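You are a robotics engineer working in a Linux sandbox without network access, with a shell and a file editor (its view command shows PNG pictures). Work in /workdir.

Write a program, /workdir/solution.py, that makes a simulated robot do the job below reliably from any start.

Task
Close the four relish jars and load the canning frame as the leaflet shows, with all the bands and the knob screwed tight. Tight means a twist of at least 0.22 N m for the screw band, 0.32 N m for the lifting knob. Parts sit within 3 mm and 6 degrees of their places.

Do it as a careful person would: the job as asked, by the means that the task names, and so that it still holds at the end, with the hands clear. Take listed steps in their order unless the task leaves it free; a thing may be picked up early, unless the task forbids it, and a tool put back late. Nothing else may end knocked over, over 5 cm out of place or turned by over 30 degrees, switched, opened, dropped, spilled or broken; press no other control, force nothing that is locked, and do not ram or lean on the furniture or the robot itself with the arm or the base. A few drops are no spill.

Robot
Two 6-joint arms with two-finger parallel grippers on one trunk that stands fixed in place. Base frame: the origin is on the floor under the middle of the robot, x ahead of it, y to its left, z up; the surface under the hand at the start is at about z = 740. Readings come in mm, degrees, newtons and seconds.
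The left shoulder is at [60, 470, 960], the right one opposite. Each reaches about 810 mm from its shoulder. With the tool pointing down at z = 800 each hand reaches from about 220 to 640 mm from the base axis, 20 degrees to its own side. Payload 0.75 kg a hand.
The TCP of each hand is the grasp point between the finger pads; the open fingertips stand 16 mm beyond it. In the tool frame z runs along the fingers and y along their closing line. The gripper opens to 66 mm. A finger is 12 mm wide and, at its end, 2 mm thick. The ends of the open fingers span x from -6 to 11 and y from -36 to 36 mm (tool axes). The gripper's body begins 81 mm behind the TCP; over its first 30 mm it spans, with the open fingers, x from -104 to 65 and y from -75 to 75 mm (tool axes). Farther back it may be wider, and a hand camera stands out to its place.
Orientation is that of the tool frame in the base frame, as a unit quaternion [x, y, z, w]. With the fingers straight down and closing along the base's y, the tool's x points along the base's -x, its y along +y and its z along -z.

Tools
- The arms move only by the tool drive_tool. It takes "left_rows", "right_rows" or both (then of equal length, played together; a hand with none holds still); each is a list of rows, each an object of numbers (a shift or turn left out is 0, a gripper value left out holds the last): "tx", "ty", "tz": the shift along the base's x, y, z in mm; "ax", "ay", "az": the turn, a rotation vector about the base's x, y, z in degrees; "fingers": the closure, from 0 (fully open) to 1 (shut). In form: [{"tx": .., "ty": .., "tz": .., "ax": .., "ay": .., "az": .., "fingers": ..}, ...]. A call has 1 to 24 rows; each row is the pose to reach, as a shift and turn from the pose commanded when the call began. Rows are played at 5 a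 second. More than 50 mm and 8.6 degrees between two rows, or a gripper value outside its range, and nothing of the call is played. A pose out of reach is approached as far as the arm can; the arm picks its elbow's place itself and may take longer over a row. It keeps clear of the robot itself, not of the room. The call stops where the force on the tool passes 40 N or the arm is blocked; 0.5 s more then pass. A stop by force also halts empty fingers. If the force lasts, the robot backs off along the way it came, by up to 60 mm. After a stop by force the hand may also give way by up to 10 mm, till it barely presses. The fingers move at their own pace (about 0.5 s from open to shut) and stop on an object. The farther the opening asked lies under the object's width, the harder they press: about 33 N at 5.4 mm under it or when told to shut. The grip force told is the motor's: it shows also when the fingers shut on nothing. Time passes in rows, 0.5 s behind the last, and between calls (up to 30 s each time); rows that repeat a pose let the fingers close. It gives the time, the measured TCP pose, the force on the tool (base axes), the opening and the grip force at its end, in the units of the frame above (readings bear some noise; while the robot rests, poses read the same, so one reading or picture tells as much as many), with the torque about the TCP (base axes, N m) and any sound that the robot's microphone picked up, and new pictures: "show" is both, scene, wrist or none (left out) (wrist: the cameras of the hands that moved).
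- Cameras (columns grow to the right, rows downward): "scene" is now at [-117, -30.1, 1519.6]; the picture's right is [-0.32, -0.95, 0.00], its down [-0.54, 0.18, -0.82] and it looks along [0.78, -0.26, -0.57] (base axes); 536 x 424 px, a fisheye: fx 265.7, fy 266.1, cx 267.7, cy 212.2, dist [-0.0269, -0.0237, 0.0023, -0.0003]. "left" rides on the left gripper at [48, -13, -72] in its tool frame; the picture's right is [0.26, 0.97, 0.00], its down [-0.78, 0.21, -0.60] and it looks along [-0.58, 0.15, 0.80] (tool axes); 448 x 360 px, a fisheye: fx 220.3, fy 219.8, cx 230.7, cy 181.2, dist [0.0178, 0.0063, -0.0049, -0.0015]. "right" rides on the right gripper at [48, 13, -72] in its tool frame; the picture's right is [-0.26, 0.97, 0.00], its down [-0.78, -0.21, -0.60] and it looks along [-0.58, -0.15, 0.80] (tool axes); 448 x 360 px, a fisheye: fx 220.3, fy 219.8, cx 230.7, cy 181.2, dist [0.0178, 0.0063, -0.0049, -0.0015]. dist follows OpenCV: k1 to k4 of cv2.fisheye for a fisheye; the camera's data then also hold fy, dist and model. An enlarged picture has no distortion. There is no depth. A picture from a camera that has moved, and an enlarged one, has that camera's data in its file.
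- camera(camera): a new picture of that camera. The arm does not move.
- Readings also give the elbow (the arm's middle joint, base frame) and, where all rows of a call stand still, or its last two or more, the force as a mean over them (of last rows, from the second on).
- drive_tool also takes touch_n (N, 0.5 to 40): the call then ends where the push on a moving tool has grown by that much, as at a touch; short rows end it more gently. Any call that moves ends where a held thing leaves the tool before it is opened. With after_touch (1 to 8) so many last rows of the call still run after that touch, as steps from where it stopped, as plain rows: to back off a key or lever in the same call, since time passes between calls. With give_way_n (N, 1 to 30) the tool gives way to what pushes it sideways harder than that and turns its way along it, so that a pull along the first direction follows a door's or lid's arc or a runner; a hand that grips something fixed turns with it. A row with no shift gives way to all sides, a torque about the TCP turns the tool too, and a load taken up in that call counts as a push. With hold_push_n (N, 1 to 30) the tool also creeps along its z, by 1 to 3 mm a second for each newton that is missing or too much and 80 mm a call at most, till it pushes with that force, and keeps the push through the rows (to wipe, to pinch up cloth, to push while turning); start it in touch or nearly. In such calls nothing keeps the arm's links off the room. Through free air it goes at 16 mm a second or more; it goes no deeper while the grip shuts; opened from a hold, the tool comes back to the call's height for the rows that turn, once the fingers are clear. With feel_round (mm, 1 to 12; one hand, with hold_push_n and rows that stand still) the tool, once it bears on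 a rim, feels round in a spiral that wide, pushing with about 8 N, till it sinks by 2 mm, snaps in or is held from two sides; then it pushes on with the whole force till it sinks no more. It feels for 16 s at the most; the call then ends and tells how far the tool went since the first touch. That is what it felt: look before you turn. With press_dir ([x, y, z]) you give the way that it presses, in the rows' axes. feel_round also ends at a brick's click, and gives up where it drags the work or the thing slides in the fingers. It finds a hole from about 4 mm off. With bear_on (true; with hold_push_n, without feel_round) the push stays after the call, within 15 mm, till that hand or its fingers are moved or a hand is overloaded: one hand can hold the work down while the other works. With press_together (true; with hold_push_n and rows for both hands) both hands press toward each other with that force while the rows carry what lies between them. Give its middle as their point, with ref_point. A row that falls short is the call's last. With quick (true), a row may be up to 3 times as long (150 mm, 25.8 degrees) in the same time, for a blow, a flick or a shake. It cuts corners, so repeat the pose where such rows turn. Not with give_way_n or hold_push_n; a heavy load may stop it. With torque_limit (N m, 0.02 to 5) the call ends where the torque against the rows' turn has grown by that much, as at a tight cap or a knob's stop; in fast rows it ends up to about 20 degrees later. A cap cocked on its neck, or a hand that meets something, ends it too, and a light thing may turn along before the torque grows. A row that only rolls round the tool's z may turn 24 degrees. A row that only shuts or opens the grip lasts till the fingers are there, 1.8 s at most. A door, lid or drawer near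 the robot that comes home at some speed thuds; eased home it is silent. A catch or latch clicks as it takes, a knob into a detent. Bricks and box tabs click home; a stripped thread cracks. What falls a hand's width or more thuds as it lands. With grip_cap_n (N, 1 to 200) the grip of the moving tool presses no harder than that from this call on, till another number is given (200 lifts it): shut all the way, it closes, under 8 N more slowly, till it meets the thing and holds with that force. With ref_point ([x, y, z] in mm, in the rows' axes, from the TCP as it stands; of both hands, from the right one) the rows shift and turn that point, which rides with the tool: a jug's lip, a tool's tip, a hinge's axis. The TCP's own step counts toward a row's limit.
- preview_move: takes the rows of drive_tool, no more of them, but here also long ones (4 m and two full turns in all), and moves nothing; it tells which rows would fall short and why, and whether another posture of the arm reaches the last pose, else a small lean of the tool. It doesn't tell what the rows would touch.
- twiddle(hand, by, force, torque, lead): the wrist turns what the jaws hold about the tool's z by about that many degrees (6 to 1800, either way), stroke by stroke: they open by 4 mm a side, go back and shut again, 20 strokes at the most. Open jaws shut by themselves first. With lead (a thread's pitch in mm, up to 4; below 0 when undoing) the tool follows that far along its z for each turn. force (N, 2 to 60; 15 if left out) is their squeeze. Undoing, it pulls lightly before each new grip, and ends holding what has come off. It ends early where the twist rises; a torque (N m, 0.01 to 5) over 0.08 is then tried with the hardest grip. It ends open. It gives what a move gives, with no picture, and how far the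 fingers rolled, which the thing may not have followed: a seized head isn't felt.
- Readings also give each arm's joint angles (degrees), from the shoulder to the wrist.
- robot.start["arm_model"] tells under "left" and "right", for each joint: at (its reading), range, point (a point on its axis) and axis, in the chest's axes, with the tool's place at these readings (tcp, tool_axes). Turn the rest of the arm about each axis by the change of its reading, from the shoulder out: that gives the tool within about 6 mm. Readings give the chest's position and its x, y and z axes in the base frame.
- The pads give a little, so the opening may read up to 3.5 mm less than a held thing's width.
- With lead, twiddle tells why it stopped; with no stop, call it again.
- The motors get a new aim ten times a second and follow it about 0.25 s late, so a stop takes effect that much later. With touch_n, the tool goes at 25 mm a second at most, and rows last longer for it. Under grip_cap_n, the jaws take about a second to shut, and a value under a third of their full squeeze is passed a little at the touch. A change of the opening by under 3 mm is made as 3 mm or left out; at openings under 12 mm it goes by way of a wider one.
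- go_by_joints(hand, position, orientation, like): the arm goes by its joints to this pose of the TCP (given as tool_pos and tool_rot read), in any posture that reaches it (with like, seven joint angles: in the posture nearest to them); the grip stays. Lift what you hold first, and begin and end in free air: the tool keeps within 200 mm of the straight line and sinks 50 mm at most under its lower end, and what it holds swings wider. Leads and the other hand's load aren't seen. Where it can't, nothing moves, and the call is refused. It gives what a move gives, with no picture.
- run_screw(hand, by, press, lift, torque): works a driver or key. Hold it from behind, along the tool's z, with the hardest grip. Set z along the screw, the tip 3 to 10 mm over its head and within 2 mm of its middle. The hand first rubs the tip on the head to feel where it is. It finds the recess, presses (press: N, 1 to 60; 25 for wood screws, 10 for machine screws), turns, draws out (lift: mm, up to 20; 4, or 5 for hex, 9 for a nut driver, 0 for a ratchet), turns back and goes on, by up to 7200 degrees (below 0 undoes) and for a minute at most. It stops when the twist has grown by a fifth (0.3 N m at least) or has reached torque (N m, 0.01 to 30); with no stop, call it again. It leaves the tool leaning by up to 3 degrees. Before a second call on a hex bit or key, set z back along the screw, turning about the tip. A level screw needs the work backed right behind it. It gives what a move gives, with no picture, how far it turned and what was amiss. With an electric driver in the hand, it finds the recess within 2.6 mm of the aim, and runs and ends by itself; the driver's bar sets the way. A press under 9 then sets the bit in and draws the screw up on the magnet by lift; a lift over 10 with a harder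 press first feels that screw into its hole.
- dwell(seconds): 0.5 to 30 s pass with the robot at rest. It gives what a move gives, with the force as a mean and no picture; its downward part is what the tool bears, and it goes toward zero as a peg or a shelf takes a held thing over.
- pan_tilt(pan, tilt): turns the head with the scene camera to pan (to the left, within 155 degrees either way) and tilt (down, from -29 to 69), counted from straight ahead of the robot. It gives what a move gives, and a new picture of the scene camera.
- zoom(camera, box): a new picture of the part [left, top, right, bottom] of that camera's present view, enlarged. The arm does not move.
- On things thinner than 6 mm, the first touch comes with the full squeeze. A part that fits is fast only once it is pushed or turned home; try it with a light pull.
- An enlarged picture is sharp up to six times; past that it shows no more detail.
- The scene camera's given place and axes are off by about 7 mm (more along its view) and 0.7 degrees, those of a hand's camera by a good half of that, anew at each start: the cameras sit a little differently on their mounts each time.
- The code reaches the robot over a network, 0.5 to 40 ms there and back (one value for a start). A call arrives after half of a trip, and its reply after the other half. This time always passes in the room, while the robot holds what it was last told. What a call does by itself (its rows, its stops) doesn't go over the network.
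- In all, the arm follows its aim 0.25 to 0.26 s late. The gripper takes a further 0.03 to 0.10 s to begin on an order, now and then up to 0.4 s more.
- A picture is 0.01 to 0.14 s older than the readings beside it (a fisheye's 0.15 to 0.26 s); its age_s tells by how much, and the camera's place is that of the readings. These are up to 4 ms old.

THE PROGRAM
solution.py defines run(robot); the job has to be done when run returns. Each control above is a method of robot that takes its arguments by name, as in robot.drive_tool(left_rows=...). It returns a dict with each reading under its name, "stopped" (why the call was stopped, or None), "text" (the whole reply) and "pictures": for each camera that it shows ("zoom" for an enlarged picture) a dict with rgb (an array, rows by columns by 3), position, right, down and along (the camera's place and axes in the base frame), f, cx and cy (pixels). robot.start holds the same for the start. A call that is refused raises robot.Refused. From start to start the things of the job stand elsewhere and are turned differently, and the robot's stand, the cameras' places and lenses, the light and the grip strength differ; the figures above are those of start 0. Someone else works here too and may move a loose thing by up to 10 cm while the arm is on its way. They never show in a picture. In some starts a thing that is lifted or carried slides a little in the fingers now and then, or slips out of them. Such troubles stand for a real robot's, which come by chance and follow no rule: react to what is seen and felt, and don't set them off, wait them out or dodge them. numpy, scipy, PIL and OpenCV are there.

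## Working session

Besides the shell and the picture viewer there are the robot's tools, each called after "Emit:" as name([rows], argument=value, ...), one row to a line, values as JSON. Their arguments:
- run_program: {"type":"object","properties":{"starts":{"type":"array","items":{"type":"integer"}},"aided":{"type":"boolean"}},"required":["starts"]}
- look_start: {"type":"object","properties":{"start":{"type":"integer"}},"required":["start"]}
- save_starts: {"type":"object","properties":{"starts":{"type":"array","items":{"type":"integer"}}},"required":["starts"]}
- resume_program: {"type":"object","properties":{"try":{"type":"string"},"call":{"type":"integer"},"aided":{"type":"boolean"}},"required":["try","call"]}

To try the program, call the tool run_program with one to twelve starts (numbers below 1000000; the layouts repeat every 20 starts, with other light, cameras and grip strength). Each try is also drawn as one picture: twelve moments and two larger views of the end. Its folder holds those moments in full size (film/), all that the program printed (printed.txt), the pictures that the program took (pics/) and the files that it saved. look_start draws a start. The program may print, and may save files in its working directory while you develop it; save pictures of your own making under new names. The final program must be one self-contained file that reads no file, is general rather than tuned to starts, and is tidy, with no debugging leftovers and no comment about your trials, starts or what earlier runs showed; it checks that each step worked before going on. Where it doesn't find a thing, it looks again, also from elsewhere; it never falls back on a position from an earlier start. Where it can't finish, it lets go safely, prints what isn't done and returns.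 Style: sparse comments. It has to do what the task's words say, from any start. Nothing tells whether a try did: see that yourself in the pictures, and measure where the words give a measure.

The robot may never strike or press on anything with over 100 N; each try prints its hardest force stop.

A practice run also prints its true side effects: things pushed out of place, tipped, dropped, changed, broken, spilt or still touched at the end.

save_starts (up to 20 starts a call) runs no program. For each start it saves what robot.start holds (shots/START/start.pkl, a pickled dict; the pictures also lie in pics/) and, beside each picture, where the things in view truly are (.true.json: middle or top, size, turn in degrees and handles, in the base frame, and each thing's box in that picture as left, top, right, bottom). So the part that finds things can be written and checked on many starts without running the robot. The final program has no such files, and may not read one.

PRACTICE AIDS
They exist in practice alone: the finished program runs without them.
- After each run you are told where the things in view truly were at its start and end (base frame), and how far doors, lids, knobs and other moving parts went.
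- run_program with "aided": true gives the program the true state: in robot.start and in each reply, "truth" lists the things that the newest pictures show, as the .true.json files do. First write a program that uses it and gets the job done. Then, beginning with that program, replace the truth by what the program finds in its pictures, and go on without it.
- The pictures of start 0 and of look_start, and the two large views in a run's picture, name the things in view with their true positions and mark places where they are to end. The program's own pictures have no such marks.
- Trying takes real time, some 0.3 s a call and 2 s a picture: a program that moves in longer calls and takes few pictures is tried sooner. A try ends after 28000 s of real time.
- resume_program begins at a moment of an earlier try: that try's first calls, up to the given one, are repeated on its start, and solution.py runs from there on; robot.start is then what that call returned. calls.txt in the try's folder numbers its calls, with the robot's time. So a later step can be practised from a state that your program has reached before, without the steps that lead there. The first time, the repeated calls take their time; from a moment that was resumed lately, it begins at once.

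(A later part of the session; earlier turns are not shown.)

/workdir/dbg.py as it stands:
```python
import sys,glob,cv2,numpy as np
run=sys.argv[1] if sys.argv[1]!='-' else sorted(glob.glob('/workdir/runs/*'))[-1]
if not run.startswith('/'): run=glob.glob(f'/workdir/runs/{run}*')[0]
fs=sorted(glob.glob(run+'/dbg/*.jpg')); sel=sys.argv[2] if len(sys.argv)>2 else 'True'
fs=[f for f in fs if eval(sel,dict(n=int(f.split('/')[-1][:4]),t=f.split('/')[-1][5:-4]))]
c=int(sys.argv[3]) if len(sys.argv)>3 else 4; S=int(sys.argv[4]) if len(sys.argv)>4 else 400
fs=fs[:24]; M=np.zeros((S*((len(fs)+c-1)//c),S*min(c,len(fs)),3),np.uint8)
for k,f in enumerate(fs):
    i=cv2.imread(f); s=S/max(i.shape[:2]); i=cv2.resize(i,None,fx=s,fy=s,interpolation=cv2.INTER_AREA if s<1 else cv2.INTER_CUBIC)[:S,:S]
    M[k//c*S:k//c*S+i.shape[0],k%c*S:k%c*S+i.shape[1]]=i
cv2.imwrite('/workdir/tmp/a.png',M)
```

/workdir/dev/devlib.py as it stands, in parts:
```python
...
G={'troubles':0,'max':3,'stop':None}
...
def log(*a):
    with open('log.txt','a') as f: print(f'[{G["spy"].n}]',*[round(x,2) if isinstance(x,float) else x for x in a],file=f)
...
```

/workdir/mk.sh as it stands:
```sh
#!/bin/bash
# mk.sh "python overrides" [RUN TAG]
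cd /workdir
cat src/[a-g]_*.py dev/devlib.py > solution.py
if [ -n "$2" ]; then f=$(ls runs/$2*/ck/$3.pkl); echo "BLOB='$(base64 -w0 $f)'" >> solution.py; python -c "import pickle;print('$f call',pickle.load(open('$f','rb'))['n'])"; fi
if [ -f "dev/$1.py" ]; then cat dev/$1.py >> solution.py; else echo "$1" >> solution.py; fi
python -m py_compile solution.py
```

```bash
cd /workdir && cat > lg.sh <<'EOF'
#!/bin/bash
# lg.sh RUN [from] [to] [exclude]
for d in /workdir/runs/$1*; do echo "== $d"; awk -F'[][]' -v a=${2:-48} -v b=${3:-99999} '($2>=a && $2<=b) || $0 !~ /^\[/' $d/log.txt | grep -Ev "${4:-^zzz}" | sed -E 's/Grasp\(facing=(np.int64\()?(-?[0-9]+)\)?, lean=([0-9.]+), roll=([0-9.-]+), side=([0-9.-]+)\)/G(\2,\3,\4,\5)/; s/  +/ /g; s/\[ /[/g; s/measure/m/; s/ tilt 0\/0//g' | cut -c1-190; done
EOF
chmod +x lg.sh; ./lg.sh 046
```

```text
== /workdir/runs/046_start11
[48] stock [1, 4, 4, 1, 4, 1, 4, 1]
[48] rails [321.8 51.9 740. ] 
[48] base [495.2 -31.6 740. ] err [-1.8 1.4 0. ] yaw -0.2
[48] jar [346.5 324.2 740. ] err [-2.5 4.2 -0.5]
[48] jar [510.5 391.4 740. ] err [-1.5 4.4 -0.5]
[48] jar [369.2 412.1 740. ] err [-2.8 5.1 -0.5]
[48] jar [598.7 365.8 740. ] err [-0.3 4.8 -0.5]
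[48] band [499.2 -361.7 740. ] 
[48] band [407.9 -328.2 740. ] err [98.9 55.8 0.5]
[48] band [402.5 -448.8 740. ] err [93.5 -64.8 0.5]
[48] band [305.6 -386.3 740. ] err [-3.4 -2.3 0.5]
[48] knob [417.7 -197.7 740. ] 
[48] ring [322.1 3.5 747.4] err [-2.9 1.5 -0.6]
[48] ring [299.1 -79.7 745.5] err [-3.4 1.2 0.4] tilt 15/14
[48] ring [302.9 81.2 746.1] err [-2.7 2.2 0. ] tilt 17/17
[48] ring [343. 194. 743.2] err [-2.9 3.3 -0.8] tilt 11/11
[48] plate [487.3 208.7 740. ] err [-1.7 3.7 0. ] yaw -0.0
[48] lid [304.3 -166.5 740. ] err [-3.7 -0.5 0. ]
[48] lid [347.7 -258. 740. ] err [-3.3 -1. 0. ]
[48] lid [537.8 -454.6 740. ] err [-2.2 -2.6 0. ]
[48] lid [322.1 -514.9 740. ] err [-3.9 -3.9 0. ]
[48] cross [529.4 -231. 740. ] err [-0.6 -1. -0. ] yaw 0.2
[48] CHECKPOINT begun clock 101.3 real 135
[48] drag [495.2 -31.6 740. ] [-50. 50. 0.] right G(45,15,0,0) [array([-50., 50., 0.])]
[51] m base 0.00 [0. -0. -0. 0.] err [-1.8 1.3 -0. ] yaw -0.2
[51] TROUBLE the base is not where it was ['place_plate', 'drag', 'close_on', '<lambda>', 'look_at_frame', 'look']
[51] CHECKPOINT end clock 107.8 real 139
== /workdir/runs/046_start2
[50] m plate 1.00 [0. 0.5 0.3 0.3] err [1.1 10.7 0.3] yaw 0.1
[52] m plate 0.82 [0.7 -0.1 0.7 0. ] err [1.7 10.6 1. ] yaw 0.2
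[58] at grasp plate G(45,35,180,0) [-0.2 0. -0.2] [-4.4 3. 1.8]
[61] grip plate 0.65 [0.1 0.5 1.1 -0.8] err [0.7 10.7 2.5] tilt 1/0 yaw 0.5 [-18.1 -0.5 42.3]
[64] m base 0.95 [-0.4 0.6 -0.2 -0.1] err [2.1 7.4 -0.2] yaw 0.3 | held 0.63 [-0.6 0.5 -1.2] err [1.8 8. 1.1] tilt 1/1 yaw 0.6
[66] m base 0.88 [-0.2 0.2 0.8 -0.3] err [2. 7.5 0.6] yaw -0.1 | held 0.65 [-0.1 -0.7 -0. ] err [2.3 7.5 1.1] yaw 0.1
[74] peck plate [0. 0.] [0. 0.1 72.1] [3.6 -4.2 -0.6]
[83] home plate [1.3 -1. 0.1] [-7.7 7.5 5.9]
[88] m plate 0.99 [-0.8 0.9 1.4 -0.7] err [1.4 8.1 1.4] yaw -0.4
[89] misfit plate 0.99 [0. -0.1 0. -0. ] err [1.4 8. 1.4] yaw -0.4
[89] sits plate [0.8 -1.3 -0.6] [0.2 -0.3] [0.4 0. -0. ]
[89] CHECKPOINT plate1 clock 160.6 real 197
[89] drag [557.1 -11.6 742. ] [0. 220. 0.] left G(-45,35,0,0) [array([0., 220., 0.])]
[92] m plate 0.97 [0.1 -0.2 -0.6 0.1] err [1.5 9. 0.8] yaw -0.3
[94] m plate 0.90 [0. -0.2 -0.8 0.1] err [1.6 8.9 0. ] yaw -0.2
[98] at grasp base G(-45,35,0,0) [-0.5 0.8 0.1] [-1.1 2.4 2.1]
[101] dragged [-4. -6.8 -1.2] [3.9 -6.3 -2.8]
[102] dragged [-1.1 -0.5 -1.1] [0.3 -3.8 0.2]
[106] m plate 0.95 [3.2 -2.9 2. -5.4] err [2.3 7.1 2. ] yaw 0.4
[106] fetch jar [416.7 343.7 740. ] left True G(-15,0,0,0)
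[108] m jar 0.86 [0.1 -0.5 -0.2 0.8] err [1.1 8.1 -0.7]
[110] m jar 0.86 [0.1 0.2 0.6 -0. ] err [1.2 8.3 -0.1]
[115] at grasp jar G(-15,0,0,0) [-0.5 0.3 -1.9] [-3.8 1.3 0.5]
[118] grip jar 0.88 [0.5 0.4 0.5 0. ] err [1.8 7.8 1.1] [2. 0.1 57.5]
[120] m plate 1.00 [-0.6 0.1 -1.2 -0. ] err [-0.2 8.2 0.8] yaw 0.4 | held 0.86 [0. 0.1 0.2] err [-0.1 8.4 1.3]
[122] m plate 0.86 [0.9 0.2 -0. 0.2] err [0.7 8.4 0.8] yaw 0.5 | held 0.81 [0.3 0.1 -0.6] err [0.7 8. 1.1] tilt 0/1
[128] peck jar [0. 0.] [0.4 0.1 16. ] [-0.4 -0.1 -0.3]
[132] home jar [0.6 -0.3 0.2] [1.2 0.7 10.4]
[136] misfit jar 0.81 [-0.8 0.3 0.7 -3.2] err [1.2 8.8 0.2]
[136] sits jar [-30.8 47.6 -0.5] [0. -0.2] [0.3 -0. 0.3]
[136] CHECKPOINT jar1 clock 219.4 real 251
[136] fetch jar [604. 331.4 740. ] left True G(-15,0,0,0)
[138] m jar 0.85 [-0.2 -0.2 0.3 0.2] err [-0.3 9.3 -0.3]
[140] m jar 0.84 [-0. -0. 0.8 0.1] err [-0.3 9.2 0.5]
[145] at grasp jar G(-15,0,0,0) [-1.1 0.6 -1.8] [0.4 -1.1 1.1]
[148] grip jar 0.84 [0.8 0.3 1.2 0.1] err [0.4 8.9 1.5] tilt 1/1 [1.3 0.5 57. ]
[150] m plate 0.97 [0.1 -0.9 -0.2 -0.6] err [-0.2 7.5 0.6] yaw -0.1 | held 0.84 [0.1 0.7 -0. ] err [-0.2 8.9 1. ] tilt 1/0
[152] m plate 0.82 [-0.1 0.4 0.5 0.3] err [-0.3 7.9 1.1] yaw 0.2 | held 0.83 [0.1 -0.4 0. ] err [1.2 8.2 1. ]
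[161] peck jar [0. 0.] [-1.2 0.7 15.2] [-2.1 1.9 -0.3]
[166] home jar [1.5 -1. 0.2] [-2.5 1. 11.1]
[175] misfit jar 0.92 [-0.2 0.1 0.4 -1.2] err [0.1 8.9 -0.1]
[175] sits jar [-47.8 -32.6 -0.6] [0.3 -0.3] [-1. -0.2 -0.1]
[175] CHECKPOINT jar2 clock 256.6 real 286
[175] drag [556.6 208.3 741.7] [10. 100. 0.] left G(-30,0,0,0) [array([10., 100., 0.])]
[177] m plate 0.93 [0. 0.1 0.3 -0.5] err [-0.4 9. 1.4] yaw -0.3
[179] m plate 0.90 [-0.4 0.1 -1.9 0.1] err [-0.9 9.1 -0.5] yaw -0.2
[186] at grasp base G(-30,0,0,0) [-0.2 -0.2 -0.7] [1.8 -0.9 1.7]
[188] dragged [-2. -8. 0.3] [6.3 -6.5 -0.8]
[190] dragged [-1.4 -0.6 0.4] [6. -7.5 0.5]
[194] m plate 0.88 [-1.7 -1.8 2.2 2.4] err [-0.1 8.6 1.7] yaw 0.2
[194] fetch jar [494.5 453.4 740. ] left True G(0,0,0,0)
[196] m jar 0.88 [-0.3 0.2 0. 0.5] err [1.4 8.4 -0.5]
[198] m jar 0.87 [-0.2 0.4 0.9 3.4] err [1.2 8.7 0.4]
[203] at grasp jar G(0,0,0,0) [-1.9 0.5 -1.2] [-3. 0.7 0.7]
[206] grip jar 0.87 [-0.1 0.4 1. 0.2] err [0.6 8.4 1.7] [1. 0.2 57.8]
[208] m plate 0.89 [-0.2 -0.3 0.3 -0.1] err [-0.3 8.3 2. ] yaw 0.0 | held 0.84 [0.3 0.3 -0.2] err [-0.3 9.1 1.8]
[210] m plate 0.75 [-0.3 0.6 -0.5 0.3] err [-0.5 9. 1.5] yaw 0.3 | held 0.85 [-0.3 0.1 -0.3] err [0.2 9.4 1.5]
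[216] peck jar [0. 0.] [-0.3 -0.5 15. ] [4.3 -1.2 -0.8]
[221] home jar [0.8 0.2 -0. ] [-0.7 2.2 6.8]
[225] misfit jar 0.81 [-0.3 0. 1.4 -0.2] err [0.3 9.3 0.9]
[225] sits jar [47.1 34.3 -0.6] [0. -0.3] [0.6 0.2 0.5]
[225] CHECKPOINT jar3 clock 308.2 real 335
[225] drag [565.3 307.3 742. ] [-50. 40. 0.] left G(-15,0,0,0) [array([30, 0, 0]), array([-50., 40., 0.])]
[227] m plate 0.87 [0.3 -0.7 -0.2 0.1] err [-0.2 8.3 1.3] yaw 0.4
[229] m plate 0.89 [0.5 0.5 -0.1 0. ] err [0.2 8.9 1.1] yaw 0.4
[238] at grasp base G(-15,0,0,0) [-0.4 -0.4 -1.2] [-0.7 1.3 0.9]
[240] dragged [-4.4 -2.7 -0.2] [-13.8 2.7 2.7]
[241] dragged [-2.8 -2.7 -0.2] [-11.8 1.1 0.2]
[242] dragged [2.8 -3.1 -0.2] [9.8 -4.6 0.8]
[243] dragged [0.5 -1.3 0. ] [5.2 -4. 0.3]
[247] m plate 0.85 [-1.8 1.3 0.1 1.7] err [-0.7 7.8 1.3] yaw 0.1
[247] fetch jar [728.7 348.8 740. ] left False G(0,30,0,0)
[249] m jar 0.89 [-1.1 -0.4 1. -0.5] err [1.7 9.6 0.5]
[251] m jar 0.92 [0.5 0.1 0.8 -0. ] err [2.1 9.7 1.3]
[256] at grasp jar G(0,30,0,0) [-0.8 0. -0.9] [-4.7 1.9 0.7]
[259] grip jar 0.78 [0.6 0.5 1. 0. ] err [2.2 9.6 2. ] tilt 1/1 [25.4 0.5 52.5]
[264] set down jar [1.7 -1.1 1.8] [-3.9 3.1 6.7]
[267] fetch jar [545. 197.5 740. ] left True G(-30,0,0,0)
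[269] m jar 0.83 [0.1 0.8 -0.3 -3.8] err [0.8 9. -0.8]
[271] m jar 0.85 [0.1 -0.8 0.9 -1. ] err [0.8 8.3 0.1]
[276] at grasp jar G(-30,0,0,0) [-0.7 0.4 -0.2] [-2.8 0.7 1.3]
[279] grip jar 0.86 [0.7 0.6 0.3 0. ] err [1.5 8.8 1.2] tilt 1/1 [1.9 1. 59.5]
[281] m plate 0.89 [0.2 0.6 -0.4 -0.3] err [-1.5 8.3 0.9] yaw -0.2 | held 0.80 [-0.3 0.1 -0.1] err [0.1 8.6 1.1] tilt 1/1
[283] m plate 0.68 [1.7 -0.2 0.3 0.1] err [0.2 8.1 1.1] yaw -0.1 | held 0.77 [0.7 -0.2 -0. ] err [1. 8.5 1.7]
[292] peck jar [0. 0.] [-0.9 -0.2 16.2] [-1.4 0.8 -0.2]
[297] home jar [1.8 -0.3 0.1] [-2.3 0.4 10.7]
[301] misfit jar 0.75 [-0.7 -0.8 0.7 -0.2] err [0.8 8.2 0.2] tilt 1/0
[301] sits jar [37.7 -47. -0.7] [-0.6 0.4] [-0.7 -0.2 0.2]
[301] CHECKPOINT jar4 clock 389.1 real 410
[301] CHECKPOINT end clock 389.1 real 410
== /workdir/runs/046_start7
[50] m base 0.67 [-1.7 1.2 2.1 -0.1] err [2.1 -0.8 2.1] yaw -0.2
[52] m base 0.63 [-0. -0.1 -0.4 -0.1] err [2.1 -0.9 1.7] yaw -0.3
[56] at grasp base G(-30,25,0,0) [-1.2 1.1 -0.1] [-2.1 2.2 1.2]
[58] dragged [-2.1 -4.3 -0.3] [8.4 -7.8 -1.2]
[59] dragged [-2.1 -3.2 -0.5] [1.3 -3.8 -2.9]
[63] m base 0.65 [0.4 0.6 -0. -0.1] err [2. -0.6 1.7] yaw -0.4
[63] fetch plate [616.3 297.7 740. ] left True G(-15,15,0,0)
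[65] m plate 0.94 [-0.5 0.5 0.6 0.2] err [2.6 -0.8 0.6] yaw 0.1
[67] m plate 0.78 [-0.1 0.2 0.1 -0.1] err [2.6 -0.6 0.7] yaw 0.0
[73] at grasp plate G(-15,15,0,0) [0.4 -0.2 -0.8] [-0.2 -0.2 1.4]
[76] grip plate 0.66 [1.2 0.3 0.7 -0.4] err [2.8 -0.2 1.1] tilt 1/0 yaw -0.2 [12.2 0.6 47.3]
[78] m base 1.00 [-0.1 -0.5 -0.1 -0.4] err [0.9 -0.2 1.6] yaw -0.8 | held 0.71 [-0.2 0.3 -0.3] err [1.6 -0.3 1.8] tilt 1/0 yaw -0.6
[80] m base 0.99 [-0. -0.1 0.4 0. ] err [0.9 -0.2 2. ] yaw -0.8 | held 0.73 [0.1 0.1 0.1] err [1.8 -0. 1.4] yaw 0.2
[91] peck plate [0. 0.] [0.3 0.2 74.9] [3.7 -3.5 -0.5]
[99] home plate [0.6 -0.7 -0.8] [-0.8 0.7 9.7]
[106] m plate 0.99 [-0.7 0.5 1.7 -0.7] err [1.2 -0.3 1.7] yaw 0.1
[107] misfit plate 0.96 [-0. -0. -0.1 0. ] err [1.2 -0.3 1.6] yaw 0.1
[107] sits plate [-0.3 1.1 -2.1] [0.2 -0. ] [0.4 -0.7 0. ]
[107] CHECKPOINT plate1 clock 167.3 real 208
[107] drag [563.1 94.3 743.7] [30. 270. 0.] left G(-30,25,0,0) [array([30, 0, 0]), array([30., 270., 0.])]
[109] m plate 0.98 [0. -0.1 -0.4 -0.1] err [1.2 -0.4 1.2] yaw 0.0
[111] m plate 0.96 [-0.1 -0.4 -0.1 -0. ] err [1.2 -0.8 1.1] yaw -0.0
[116] at grasp base G(-30,25,0,0) [-0. 0. -0.3] [1.7 -1.3 2.1]
[118] dragged [-5.4 -4.5 -0.3] [-10.8 5.8 0.4]
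[119] dragged [-1.8 -0.5 -0.5] [-3.2 0.5 -5. ]
[122] dragged [-2.9 -5.3 -2.6] [4.7 -3.9 -4.1]
[123] dragged [-2. -1.5 -2.7] [-0.4 -2.9 -0.2]
[127] m plate 0.97 [1.3 1.6 0. -3.7] err [2.6 -0.4 1.2] yaw -0.8
[127] fetch jar [446.2 407. 740. ] left True G(-15,0,0,0)
[129] m jar 0.87 [0.5 -0.1 0.1 -2.4] err [4.8 1.8 -0.4]
[131] m jar 0.86 [-0.3 -0.5 0.4 -0.5] err [4.5 1.3 0. ]
[137] at grasp jar G(-15,0,0,0) [0.3 0.2 -0.8] [-0.4 0.1 1.6]
[140] grip jar 0.89 [0.4 0.9 0.7 0.3] err [4.9 1.5 1.4] tilt 1/0 [3.1 0.9 58.5]
[142] m plate 0.97 [-0.1 0.4 -1. 0.1] err [2.4 0. 0.2] yaw -0.6 | held 0.82 [-0.2 -0.3 -0.4] err [3.6 0.7 1.1]
[144] m plate 0.94 [0.5 -0.5 1.2 -0.1] err [2.9 -0.5 1.4] yaw -0.7 | held 0.80 [0.5 -0.3 0.4] err [3.6 0.1 1.4]
[150] peck jar [0. 0.] [-1. -0. 16.1] [-0.8 0.6 -0.2]
[155] home jar [1.6 -0.5 -0.4] [0.4 0.8 10.5]
[160] misfit jar 0.84 [-1.3 0.9 0.5 -0.2] err [3.3 0.1 -0. ] tilt 1/0
[160] sits jar [-53.1 -19.7 -1.2] [0.5 -0.2] [0.2 0.4 0.3]
[160] CHECKPOINT jar1 clock 229.1 real 269
[160] drag [592.8 363.1 743.4] [-50. 70. 0.] left G(-15,0,0,0) [array([-50., 70., 0.])]
[162] m plate 0.97 [0.1 0.4 0.2 -0.5] err [3. -0. 1.6] yaw -0.2
[164] m plate 0.97 [-0.6 0.2 -1.5 0. ] err [2.4 0.2 0.1] yaw -0.2
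[169] at grasp base G(-15,0,0,0) [-0.2 0.1 0.3] [1.3 0.1 2.5]
[171] dragged [0.6 -4.8 0.1] [2.4 -2.6 -6.6]
[172] dragged [0. -2.9 0.2] [6.1 -4.4 -1.3]
[176] m plate 0.98 [-0. 0.5 2.3 0.2] err [4.1 1.2 2.4] yaw 0.0
[176] fetch jar [442. 519.4 740. ] left True G(0,0,0,0)
[178] m jar 0.90 [-0.1 0.4 0.2 0.2] err [5. 1.5 -0.3]
[180] m jar 0.92 [0.3 -0.1 0.6 -0.1] err [5.3 1.4 0.3]
[185] at grasp jar G(0,0,0,0) [0.2 0.2 -0.4] [2.1 -0.1 2.1]
[188] grip jar 0.91 [0.2 0.8 0.7 -0. ] err [4.8 1.1 1.6] tilt 1/0 [3.1 1.1 59. ]
[190] m plate 0.98 [-0.2 0.1 -1.1 0. ] err [3.8 1.3 1.3] yaw 0.0 | held 0.83 [-0.7 -0.1 -1. ] err [4.4 0. 0.5] tilt 1/0
[192] m plate 0.93 [0.3 0.2 -0.8 0.1] err [4.1 1.5 0.4] yaw 0.1 | held 0.83 [-0.2 0.1 -0.3] err [5. 0.6 0.8] tilt 1/0
[198] peck jar [0. 0.] [-0.6 0. 15.8] [0.4 -0.7 -0.2]
[203] home jar [1.7 0.2 0.1] [0.5 0.2 12.5]
[210] misfit jar 0.79 [-0.5 1.2 0.7 -0. ] err [4.6 1.2 0.2] tilt 1/0
[210] sits jar [-21.6 54.8 -0.3] [0.2 -0.6] [0.1 0.2 0.6]
[210] CHECKPOINT jar2 clock 279.5 real 315
[210] fetch jar [685.7 533.2 740. ] left False G(0,20,0,0)
[212] m jar 0.89 [0.1 0.5 0.2 0.1] err [4.6 0.4 -0.3]
[214] m jar 0.88 [-0.1 -0.4 -0.7 -0.9] err [4.5 0.1 -1. ]
[224] at grasp jar G(0,20,0,0) [-0.8 0.1 -0.7] [1.8 0.6 1.5]
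[227] grip jar 0.77 [0.7 0.7 2.5 0. ] err [4.2 0.5 1.3] tilt 1/1 [17.4 0.9 54.5]
[231] set down jar [1. -0.7 1.4] [-0.8 -0.9 6.2]
[234] fetch jar [601.4 555. 740. ] left True G(15,0,0,0)
[236] m jar 0.82 [-0.8 0.2 0.4 0. ] err [4.8 1.1 -0.2]
[238] m jar 0.82 [-0.5 0.2 -0.1 0. ] err [4.3 1.3 -0.2]
[244] at grasp jar G(15,0,0,0) [-1.2 0.1 -1.6] [-0.7 -0.3 0.9]
[247] grip jar 0.82 [0.2 0.6 0.9 0. ] err [4.9 0.3 0.9] tilt 1/1 [1.4 0.9 57.5]
[248] STOP stopped in row 5 (left hand): the held thing left the tool; the commanded pose is now the md one None
[248] TEXT clock: 319.5
left_tool_pos: [595.5, 554.3, 889.8]
left_tool_rot: [-0.128, 0.991, 0.006, -0.025]
left_wrist_force: [-0.9, -0.4, -2.6]
left_moment: [0.05, -0.12, 0.0]
left_finger_gap: 0.0
left_finger_fo
[248] TROUBLE stopped in row 5 (left hand): the held thing left the tool; the commanded pose is now the md one ['place_jar', 'bring', 'travel', 'follow', 'drive', 'drive']
[248] CHECKPOINT end clock 319.5 real 347
```

```bash
cd /workdir && ls runs/046_start11/dbg runs/046_start11/pics | tail -5; sed -n 20,30p runs/046_start11/calls.txt | tr '\n' ';'; head -20 runs/046_start11/log.txt | cut -c1-100; python dbg.py 046_start11 "True" 1 400; ./mk.sh "G['stop']='lid1'; G['max']=1" 046_start2 jar4
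```

```text
058_zoom.png
059_zoom.json
059_zoom.png
063_zoom.json
063_zoom.png
20 50.9 s camera;21 53.9 s drive_tool;22 53.9 s camera;23 53.9 s zoom;24 59.3 s drive_tool;25 64.8 s go_by_joints;26 66.9 s go_by_joints;27 68.6 s drive_tool;28 68.7 s camera;29 71.0 s drive_tool;30 71.0 s camera;[7] stock [1, 4, 4, 1, 4, 1, 4, 1]
[24] fingers [-2.9 -2.2  4.7] [0.47, 0.86, 0.45]
[24] align right 0.92 [-12.3   2.9   0.8   2.4   1.7   0.8]
[24] align right 0.93 [7.8 0.6 3.8 0.3 1.2 0.5]
[24] align right 0.86 [-2.6 -2.4 -0.9 -0.1 -0.2  0.4]
[24] align right 0.89 [-0.6 -7.  -1.   0.7  0.1 -0.2]
[24] align right 0.9 [ 0.3  1.7  1.6 -0.4  0.8  0.2]
[24] align right 0.48 [-1.  -2.5  2.8  0.1 -0.5 -0.4]
[43] fingers [ 3.1  3.2 -2.2] [0.27, 0.47, 0.6]
[43] align left 0.74 [-12.2  -2.    0.3  -1.7   1.7   2.2]
[43] align left 0.87 [ 3.2  1.9  2.1 -1.1  0.5 -0.3]
[43] align left 0.85 [-7.8  3.3 -0.4  0.3  0.2 -1.2]
[43] align left 0.09 [-1.5  0.1 -3.5 -0.4 -1.3 -0.3]
[43] align left 0.89 [-0.9  2.4  1.1 -1.  -0.7  0.5]
[43] align left 0.51 [ 0.8 -0.9 -0.4  0.3  0.   0.1]
[43] calibrated [0.8 0.4 0.6 0.1 0.3 0.1]
[48] stock [1, 4, 4, 1, 4, 1, 4, 1]
[48] rails [321.8  51.9 740. ] 
[48] base [495.2 -31.6 740. ] err [-1.8  1.4  0. ] tilt 0/0 yaw -0.2
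[48] jar [346.5 324.2 740. ] err [-2.5  4.2 -0.5] tilt 0/0
runs/046_start2/ck/jar4.pkl call 301
```

View /workdir/tmp/a.png

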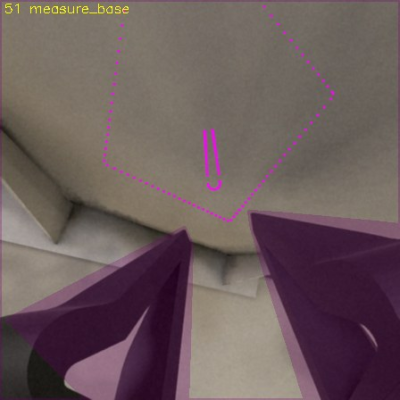

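Emit:
resume_program(try="046_start2", call=301, aided=true)

```text
start 2: the program ran to its end; ended at 441 s after 53 calls; force stops 0; side effects: jar seal is still touched; picture: runs/047_start2/film.png
truly, at the start (base frame, mm): canning frame base middle [556.0, -20.0, 799.0], turned -95.0 degrees; jar spacer plate middle [578.0, 177.0, 765.0], turned -83.0 degrees; corn relish jar middle [726.0, 340.0, 778.0], turned 140.0 degrees; sealing ring middle [430.0, 224.0, 742.0], turned -100.0 degrees; jar lid middle [406.0, -493.0, 746.0], turned -99.0 degrees; corn relish jar middle [494.0, 443.0, 778.0], turned 149.0 degrees; sealing ring middle [425.0, 87.0, 750.0], turned -90.0 degrees; jar lid middle [526.0, -505.0, 746.0], turned 17.0 degrees; corn relish jar middle [603.0, 322.0, 778.0], turned -8.0 degrees; sealing ring middle [425.0, 9.0, 750.0], turned -90.0 degrees; jar lid middle [439.0, -377.0, 746.0], turned 67.0 degrees; corn relish jar middle [417.0, 334.0, 778.0], turned -170.0 degrees; sealing ring middle [423.0, -65.0, 750.0], turned -84.0 degrees; jar lid middle [490.0, -254.0, 746.0], turned 4.0 degrees; hold-down cross middle [630.0, -230.0, 749.0], turned -90.0 degrees; screw band middle [403.0, -171.0, 749.0], turned -19.0 degrees
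truly, at the end (base frame, mm): canning frame base middle [517.0, 337.0, 799.0], turned -97.0 degrees; jar spacer plate middle [517.0, 337.0, 771.0], turned 173.0 degrees; corn relish jar middle [553.0, 290.0, 784.0], turned 145.0 degrees; sealing ring middle [482.0, 382.0, 820.0], turned -43.0 degrees; jar lid middle [406.0, -493.0, 746.0], turned -99.0 degrees; corn relish jar middle [562.0, 372.0, 784.0], turned 147.0 degrees; sealing ring middle [424.0, 90.0, 780.0], turned -87.0 degrees; jar lid middle [526.0, -505.0, 746.0], turned 17.0 degrees; corn relish jar middle [471.0, 300.0, 784.0], turned 11.0 degrees; sealing ring middle [425.0, 9.0, 750.0], turned -90.0 degrees; jar lid middle [439.0, -377.0, 746.0], turned 67.0 degrees; corn relish jar middle [482.0, 382.0, 784.0], turned 178.0 degrees; sealing ring middle [423.0, -65.0, 750.0], turned -84.0 degrees; jar lid middle [490.0, -254.0, 746.0], turned 4.0 degrees; hold-down cross middle [630.0, -230.0, 749.0], turned -90.0 degrees; screw band middle [403.0, -171.0, 749.0], turned -19.0 degrees
354 trouble the frame is out of the left hand's reach
last ring1 real 53
```

```bash
cd /workdir && ./lg.sh 047 | head -70
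```

```text
== /workdir/runs/047_start2
[301] fetch ring [430. 232. 739.2] left True G(-60,0,0,1)
[303] m ring 1.00 [0.3 -0.3 -0.5 0. ] err [1.4 7.7 -1.3] tilt 1/0
[305] m ring 0.99 [0.5 -0.1 1.4 0. ] err [1.9 7.6 0.1] tilt 1/0
[313] at grasp ring G(-60,0,0,1) [1.1 -1.2 2.1] [-3. -0.1 10.6]
[316] grip ring 1.00 [1.7 -1. -0.5 0. ] err [2.8 8.3 -0.7] tilt 2/1 [2.9 22.6 18.9]
[318] m jar 0.78 [0.4 -0.6 -1.4 0. ] err [0.4 7.3 -0.8] | held 0.97 [0.1 -0.1 -0.1] err [0.6 8.5 -0. ] tilt 8/9
[320] m jar 0.72 [0.9 0.2 0. -2.8] err [1.4 7.5 -0.7] | held 0.97 [0.2 0. 0. ] err [1.5 8.4 0.4] tilt 8/9
[326] ring down [-0.6 -0.3 -0.4] [-1. -0.2 3.9]
[331] m jar 0.78 [0. -0.4 0.9 -0. ] err [1.4 9. 0.2]
[332] misfit ring 0.90 [-0.1 0.1 1.8 0. ] err [0.4 8.3 1.4] tilt 3/3
[332] sits ring [0.3 0.8 1.3] [1.3 2.9] [-0.3 -0.6 0.4]
[338] touch [-0.6 0.5 2.4] [-0.6 1.4 7.7]
[341] m jar 0.82 [-0.1 -0.1 0.5 -0. ] err [1.3 8. 0.6]
[342] misfit ring 0.79 [-0.4 0.3 0.4 -0. ] err [1. 8.4 1.5] tilt 2/0
[342] sits ring [-0. 0.4 0.4] [1.7 0.7] [-0.2 0. -0. ]
[342] CHECKPOINT ring1 clock 427.4 real 41
[342] fetch ring [425.2 94.1 747.8] left True G(0,0,0,1)
[344] m ring 0.99 [-0. -0.2 -0.4 0. ] err [1.3 9.1 -0.6] tilt 1/0
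[346] m ring 0.98 [0.1 0.3 -0. 0. ] err [1.4 9.5 -0.6] tilt 1/0
[351] at grasp ring G(0,0,0,1) [-1.1 1.7 -2.6] [-3.2 3.7 1.5]
[354] grip ring 1.00 [-0.8 1.3 0.4 0. ] err [1.9 9. -0.6] tilt 4/2 [2.6 22.9 13.5]
[354] TROUBLE the frame is out of the left hand's reach ['place_ring']
[354] CHECKPOINT end clock 440.9 real 53
```

```bash
cd /workdir && ls && wc -l src/*.py dev/*.py && cat mk.sh lg.sh
```

```text
__pycache__
allmock.sh
dbg.py
dev
ed.py
last.sh
lg.sh
mk.sh
pics
runs
shots
solution.py
src
start0
tmp
tr.py
   102 src/a_geom.py
   197 src/b_shapes.py
   249 src/c_vision.py
   277 src/d_arm.py
   261 src/e_bench.py
   297 src/f_handle.py
   412 src/g_job.py
    16 dev/an8.py
    38 dev/an8b.py
    31 dev/an8c.py
    18 dev/an8d.py
    15 dev/an8e.py
    91 dev/devlib.py
   170 dev/devlib_old.py
    32 dev/dims.py
    12 dev/dump.py
    35 dev/e1.py
    23 dev/e10.py
    11 dev/e11.py
    22 dev/e12.py
    12 dev/e13.py
     6 dev/e14.py
    28 dev/e15.py
    23 dev/e16.py
    19 dev/e17.py
    19 dev/e18.py
    17 dev/e19.py
    36 dev/e2.py
    17 dev/e20.py
    17 dev/e21.py
    19 dev/e22.py
    33 dev/e3.py
    34 dev/e4.py
    39 dev/e5.py
     3 dev/e6.py
    14 dev/e7.py
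    15 dev/e8.py
    18 dev/e9.py
    22 dev/kin0.py
    64 dev/lib0.py
     3 dev/load.py
    77 dev/mock.py
    10 dev/mont.py
    13 dev/plot.py
    22 dev/stats.py
    16 dev/t_find.py
    25 dev/tiles.py
    43 dev/util.py
    27 dev/x1.py
  3000 total
#!/bin/bash
# mk.sh "python overrides" [RUN TAG]
cd /workdir
cat src/[a-g]_*.py dev/devlib.py > solution.py
if [ -n "$2" ]; then f=$(ls runs/$2*/ck/$3.pkl); echo "BLOB='$(base64 -w0 $f)'" >> solution.py; python -c "import pickle;print('$f call',pickle.load(open('$f','rb'))['n'])"; fi
if [ -f "dev/$1.py" ]; then cat dev/$1.py >> solution.py; else echo "$1" >> solution.py; fi
python -m py_compile solution.py
#!/bin/bash
# lg.sh RUN [from] [to] [exclude]
for d in /workdir/runs/$1*; do echo "== $d"; awk -F'[][]' -v a=${2:-48} -v b=${3:-99999} '($2>=a && $2<=b) || $0 !~ /^\[/' $d/log.txt | grep -Ev "${4:-^zzz}" | sed -E 's/Grasp\(facing=(np.int64\()?(-?[0-9]+)\)?, lean=([0-9.]+), roll=([0-9.-]+), side=([0-9.-]+)\)/G(\2,\3,\4,\5)/; s/  +/ /g; s/\[ /[/g; s/measure/m/; s/ tilt 0\/0//g' | cut -c1-190; done
```

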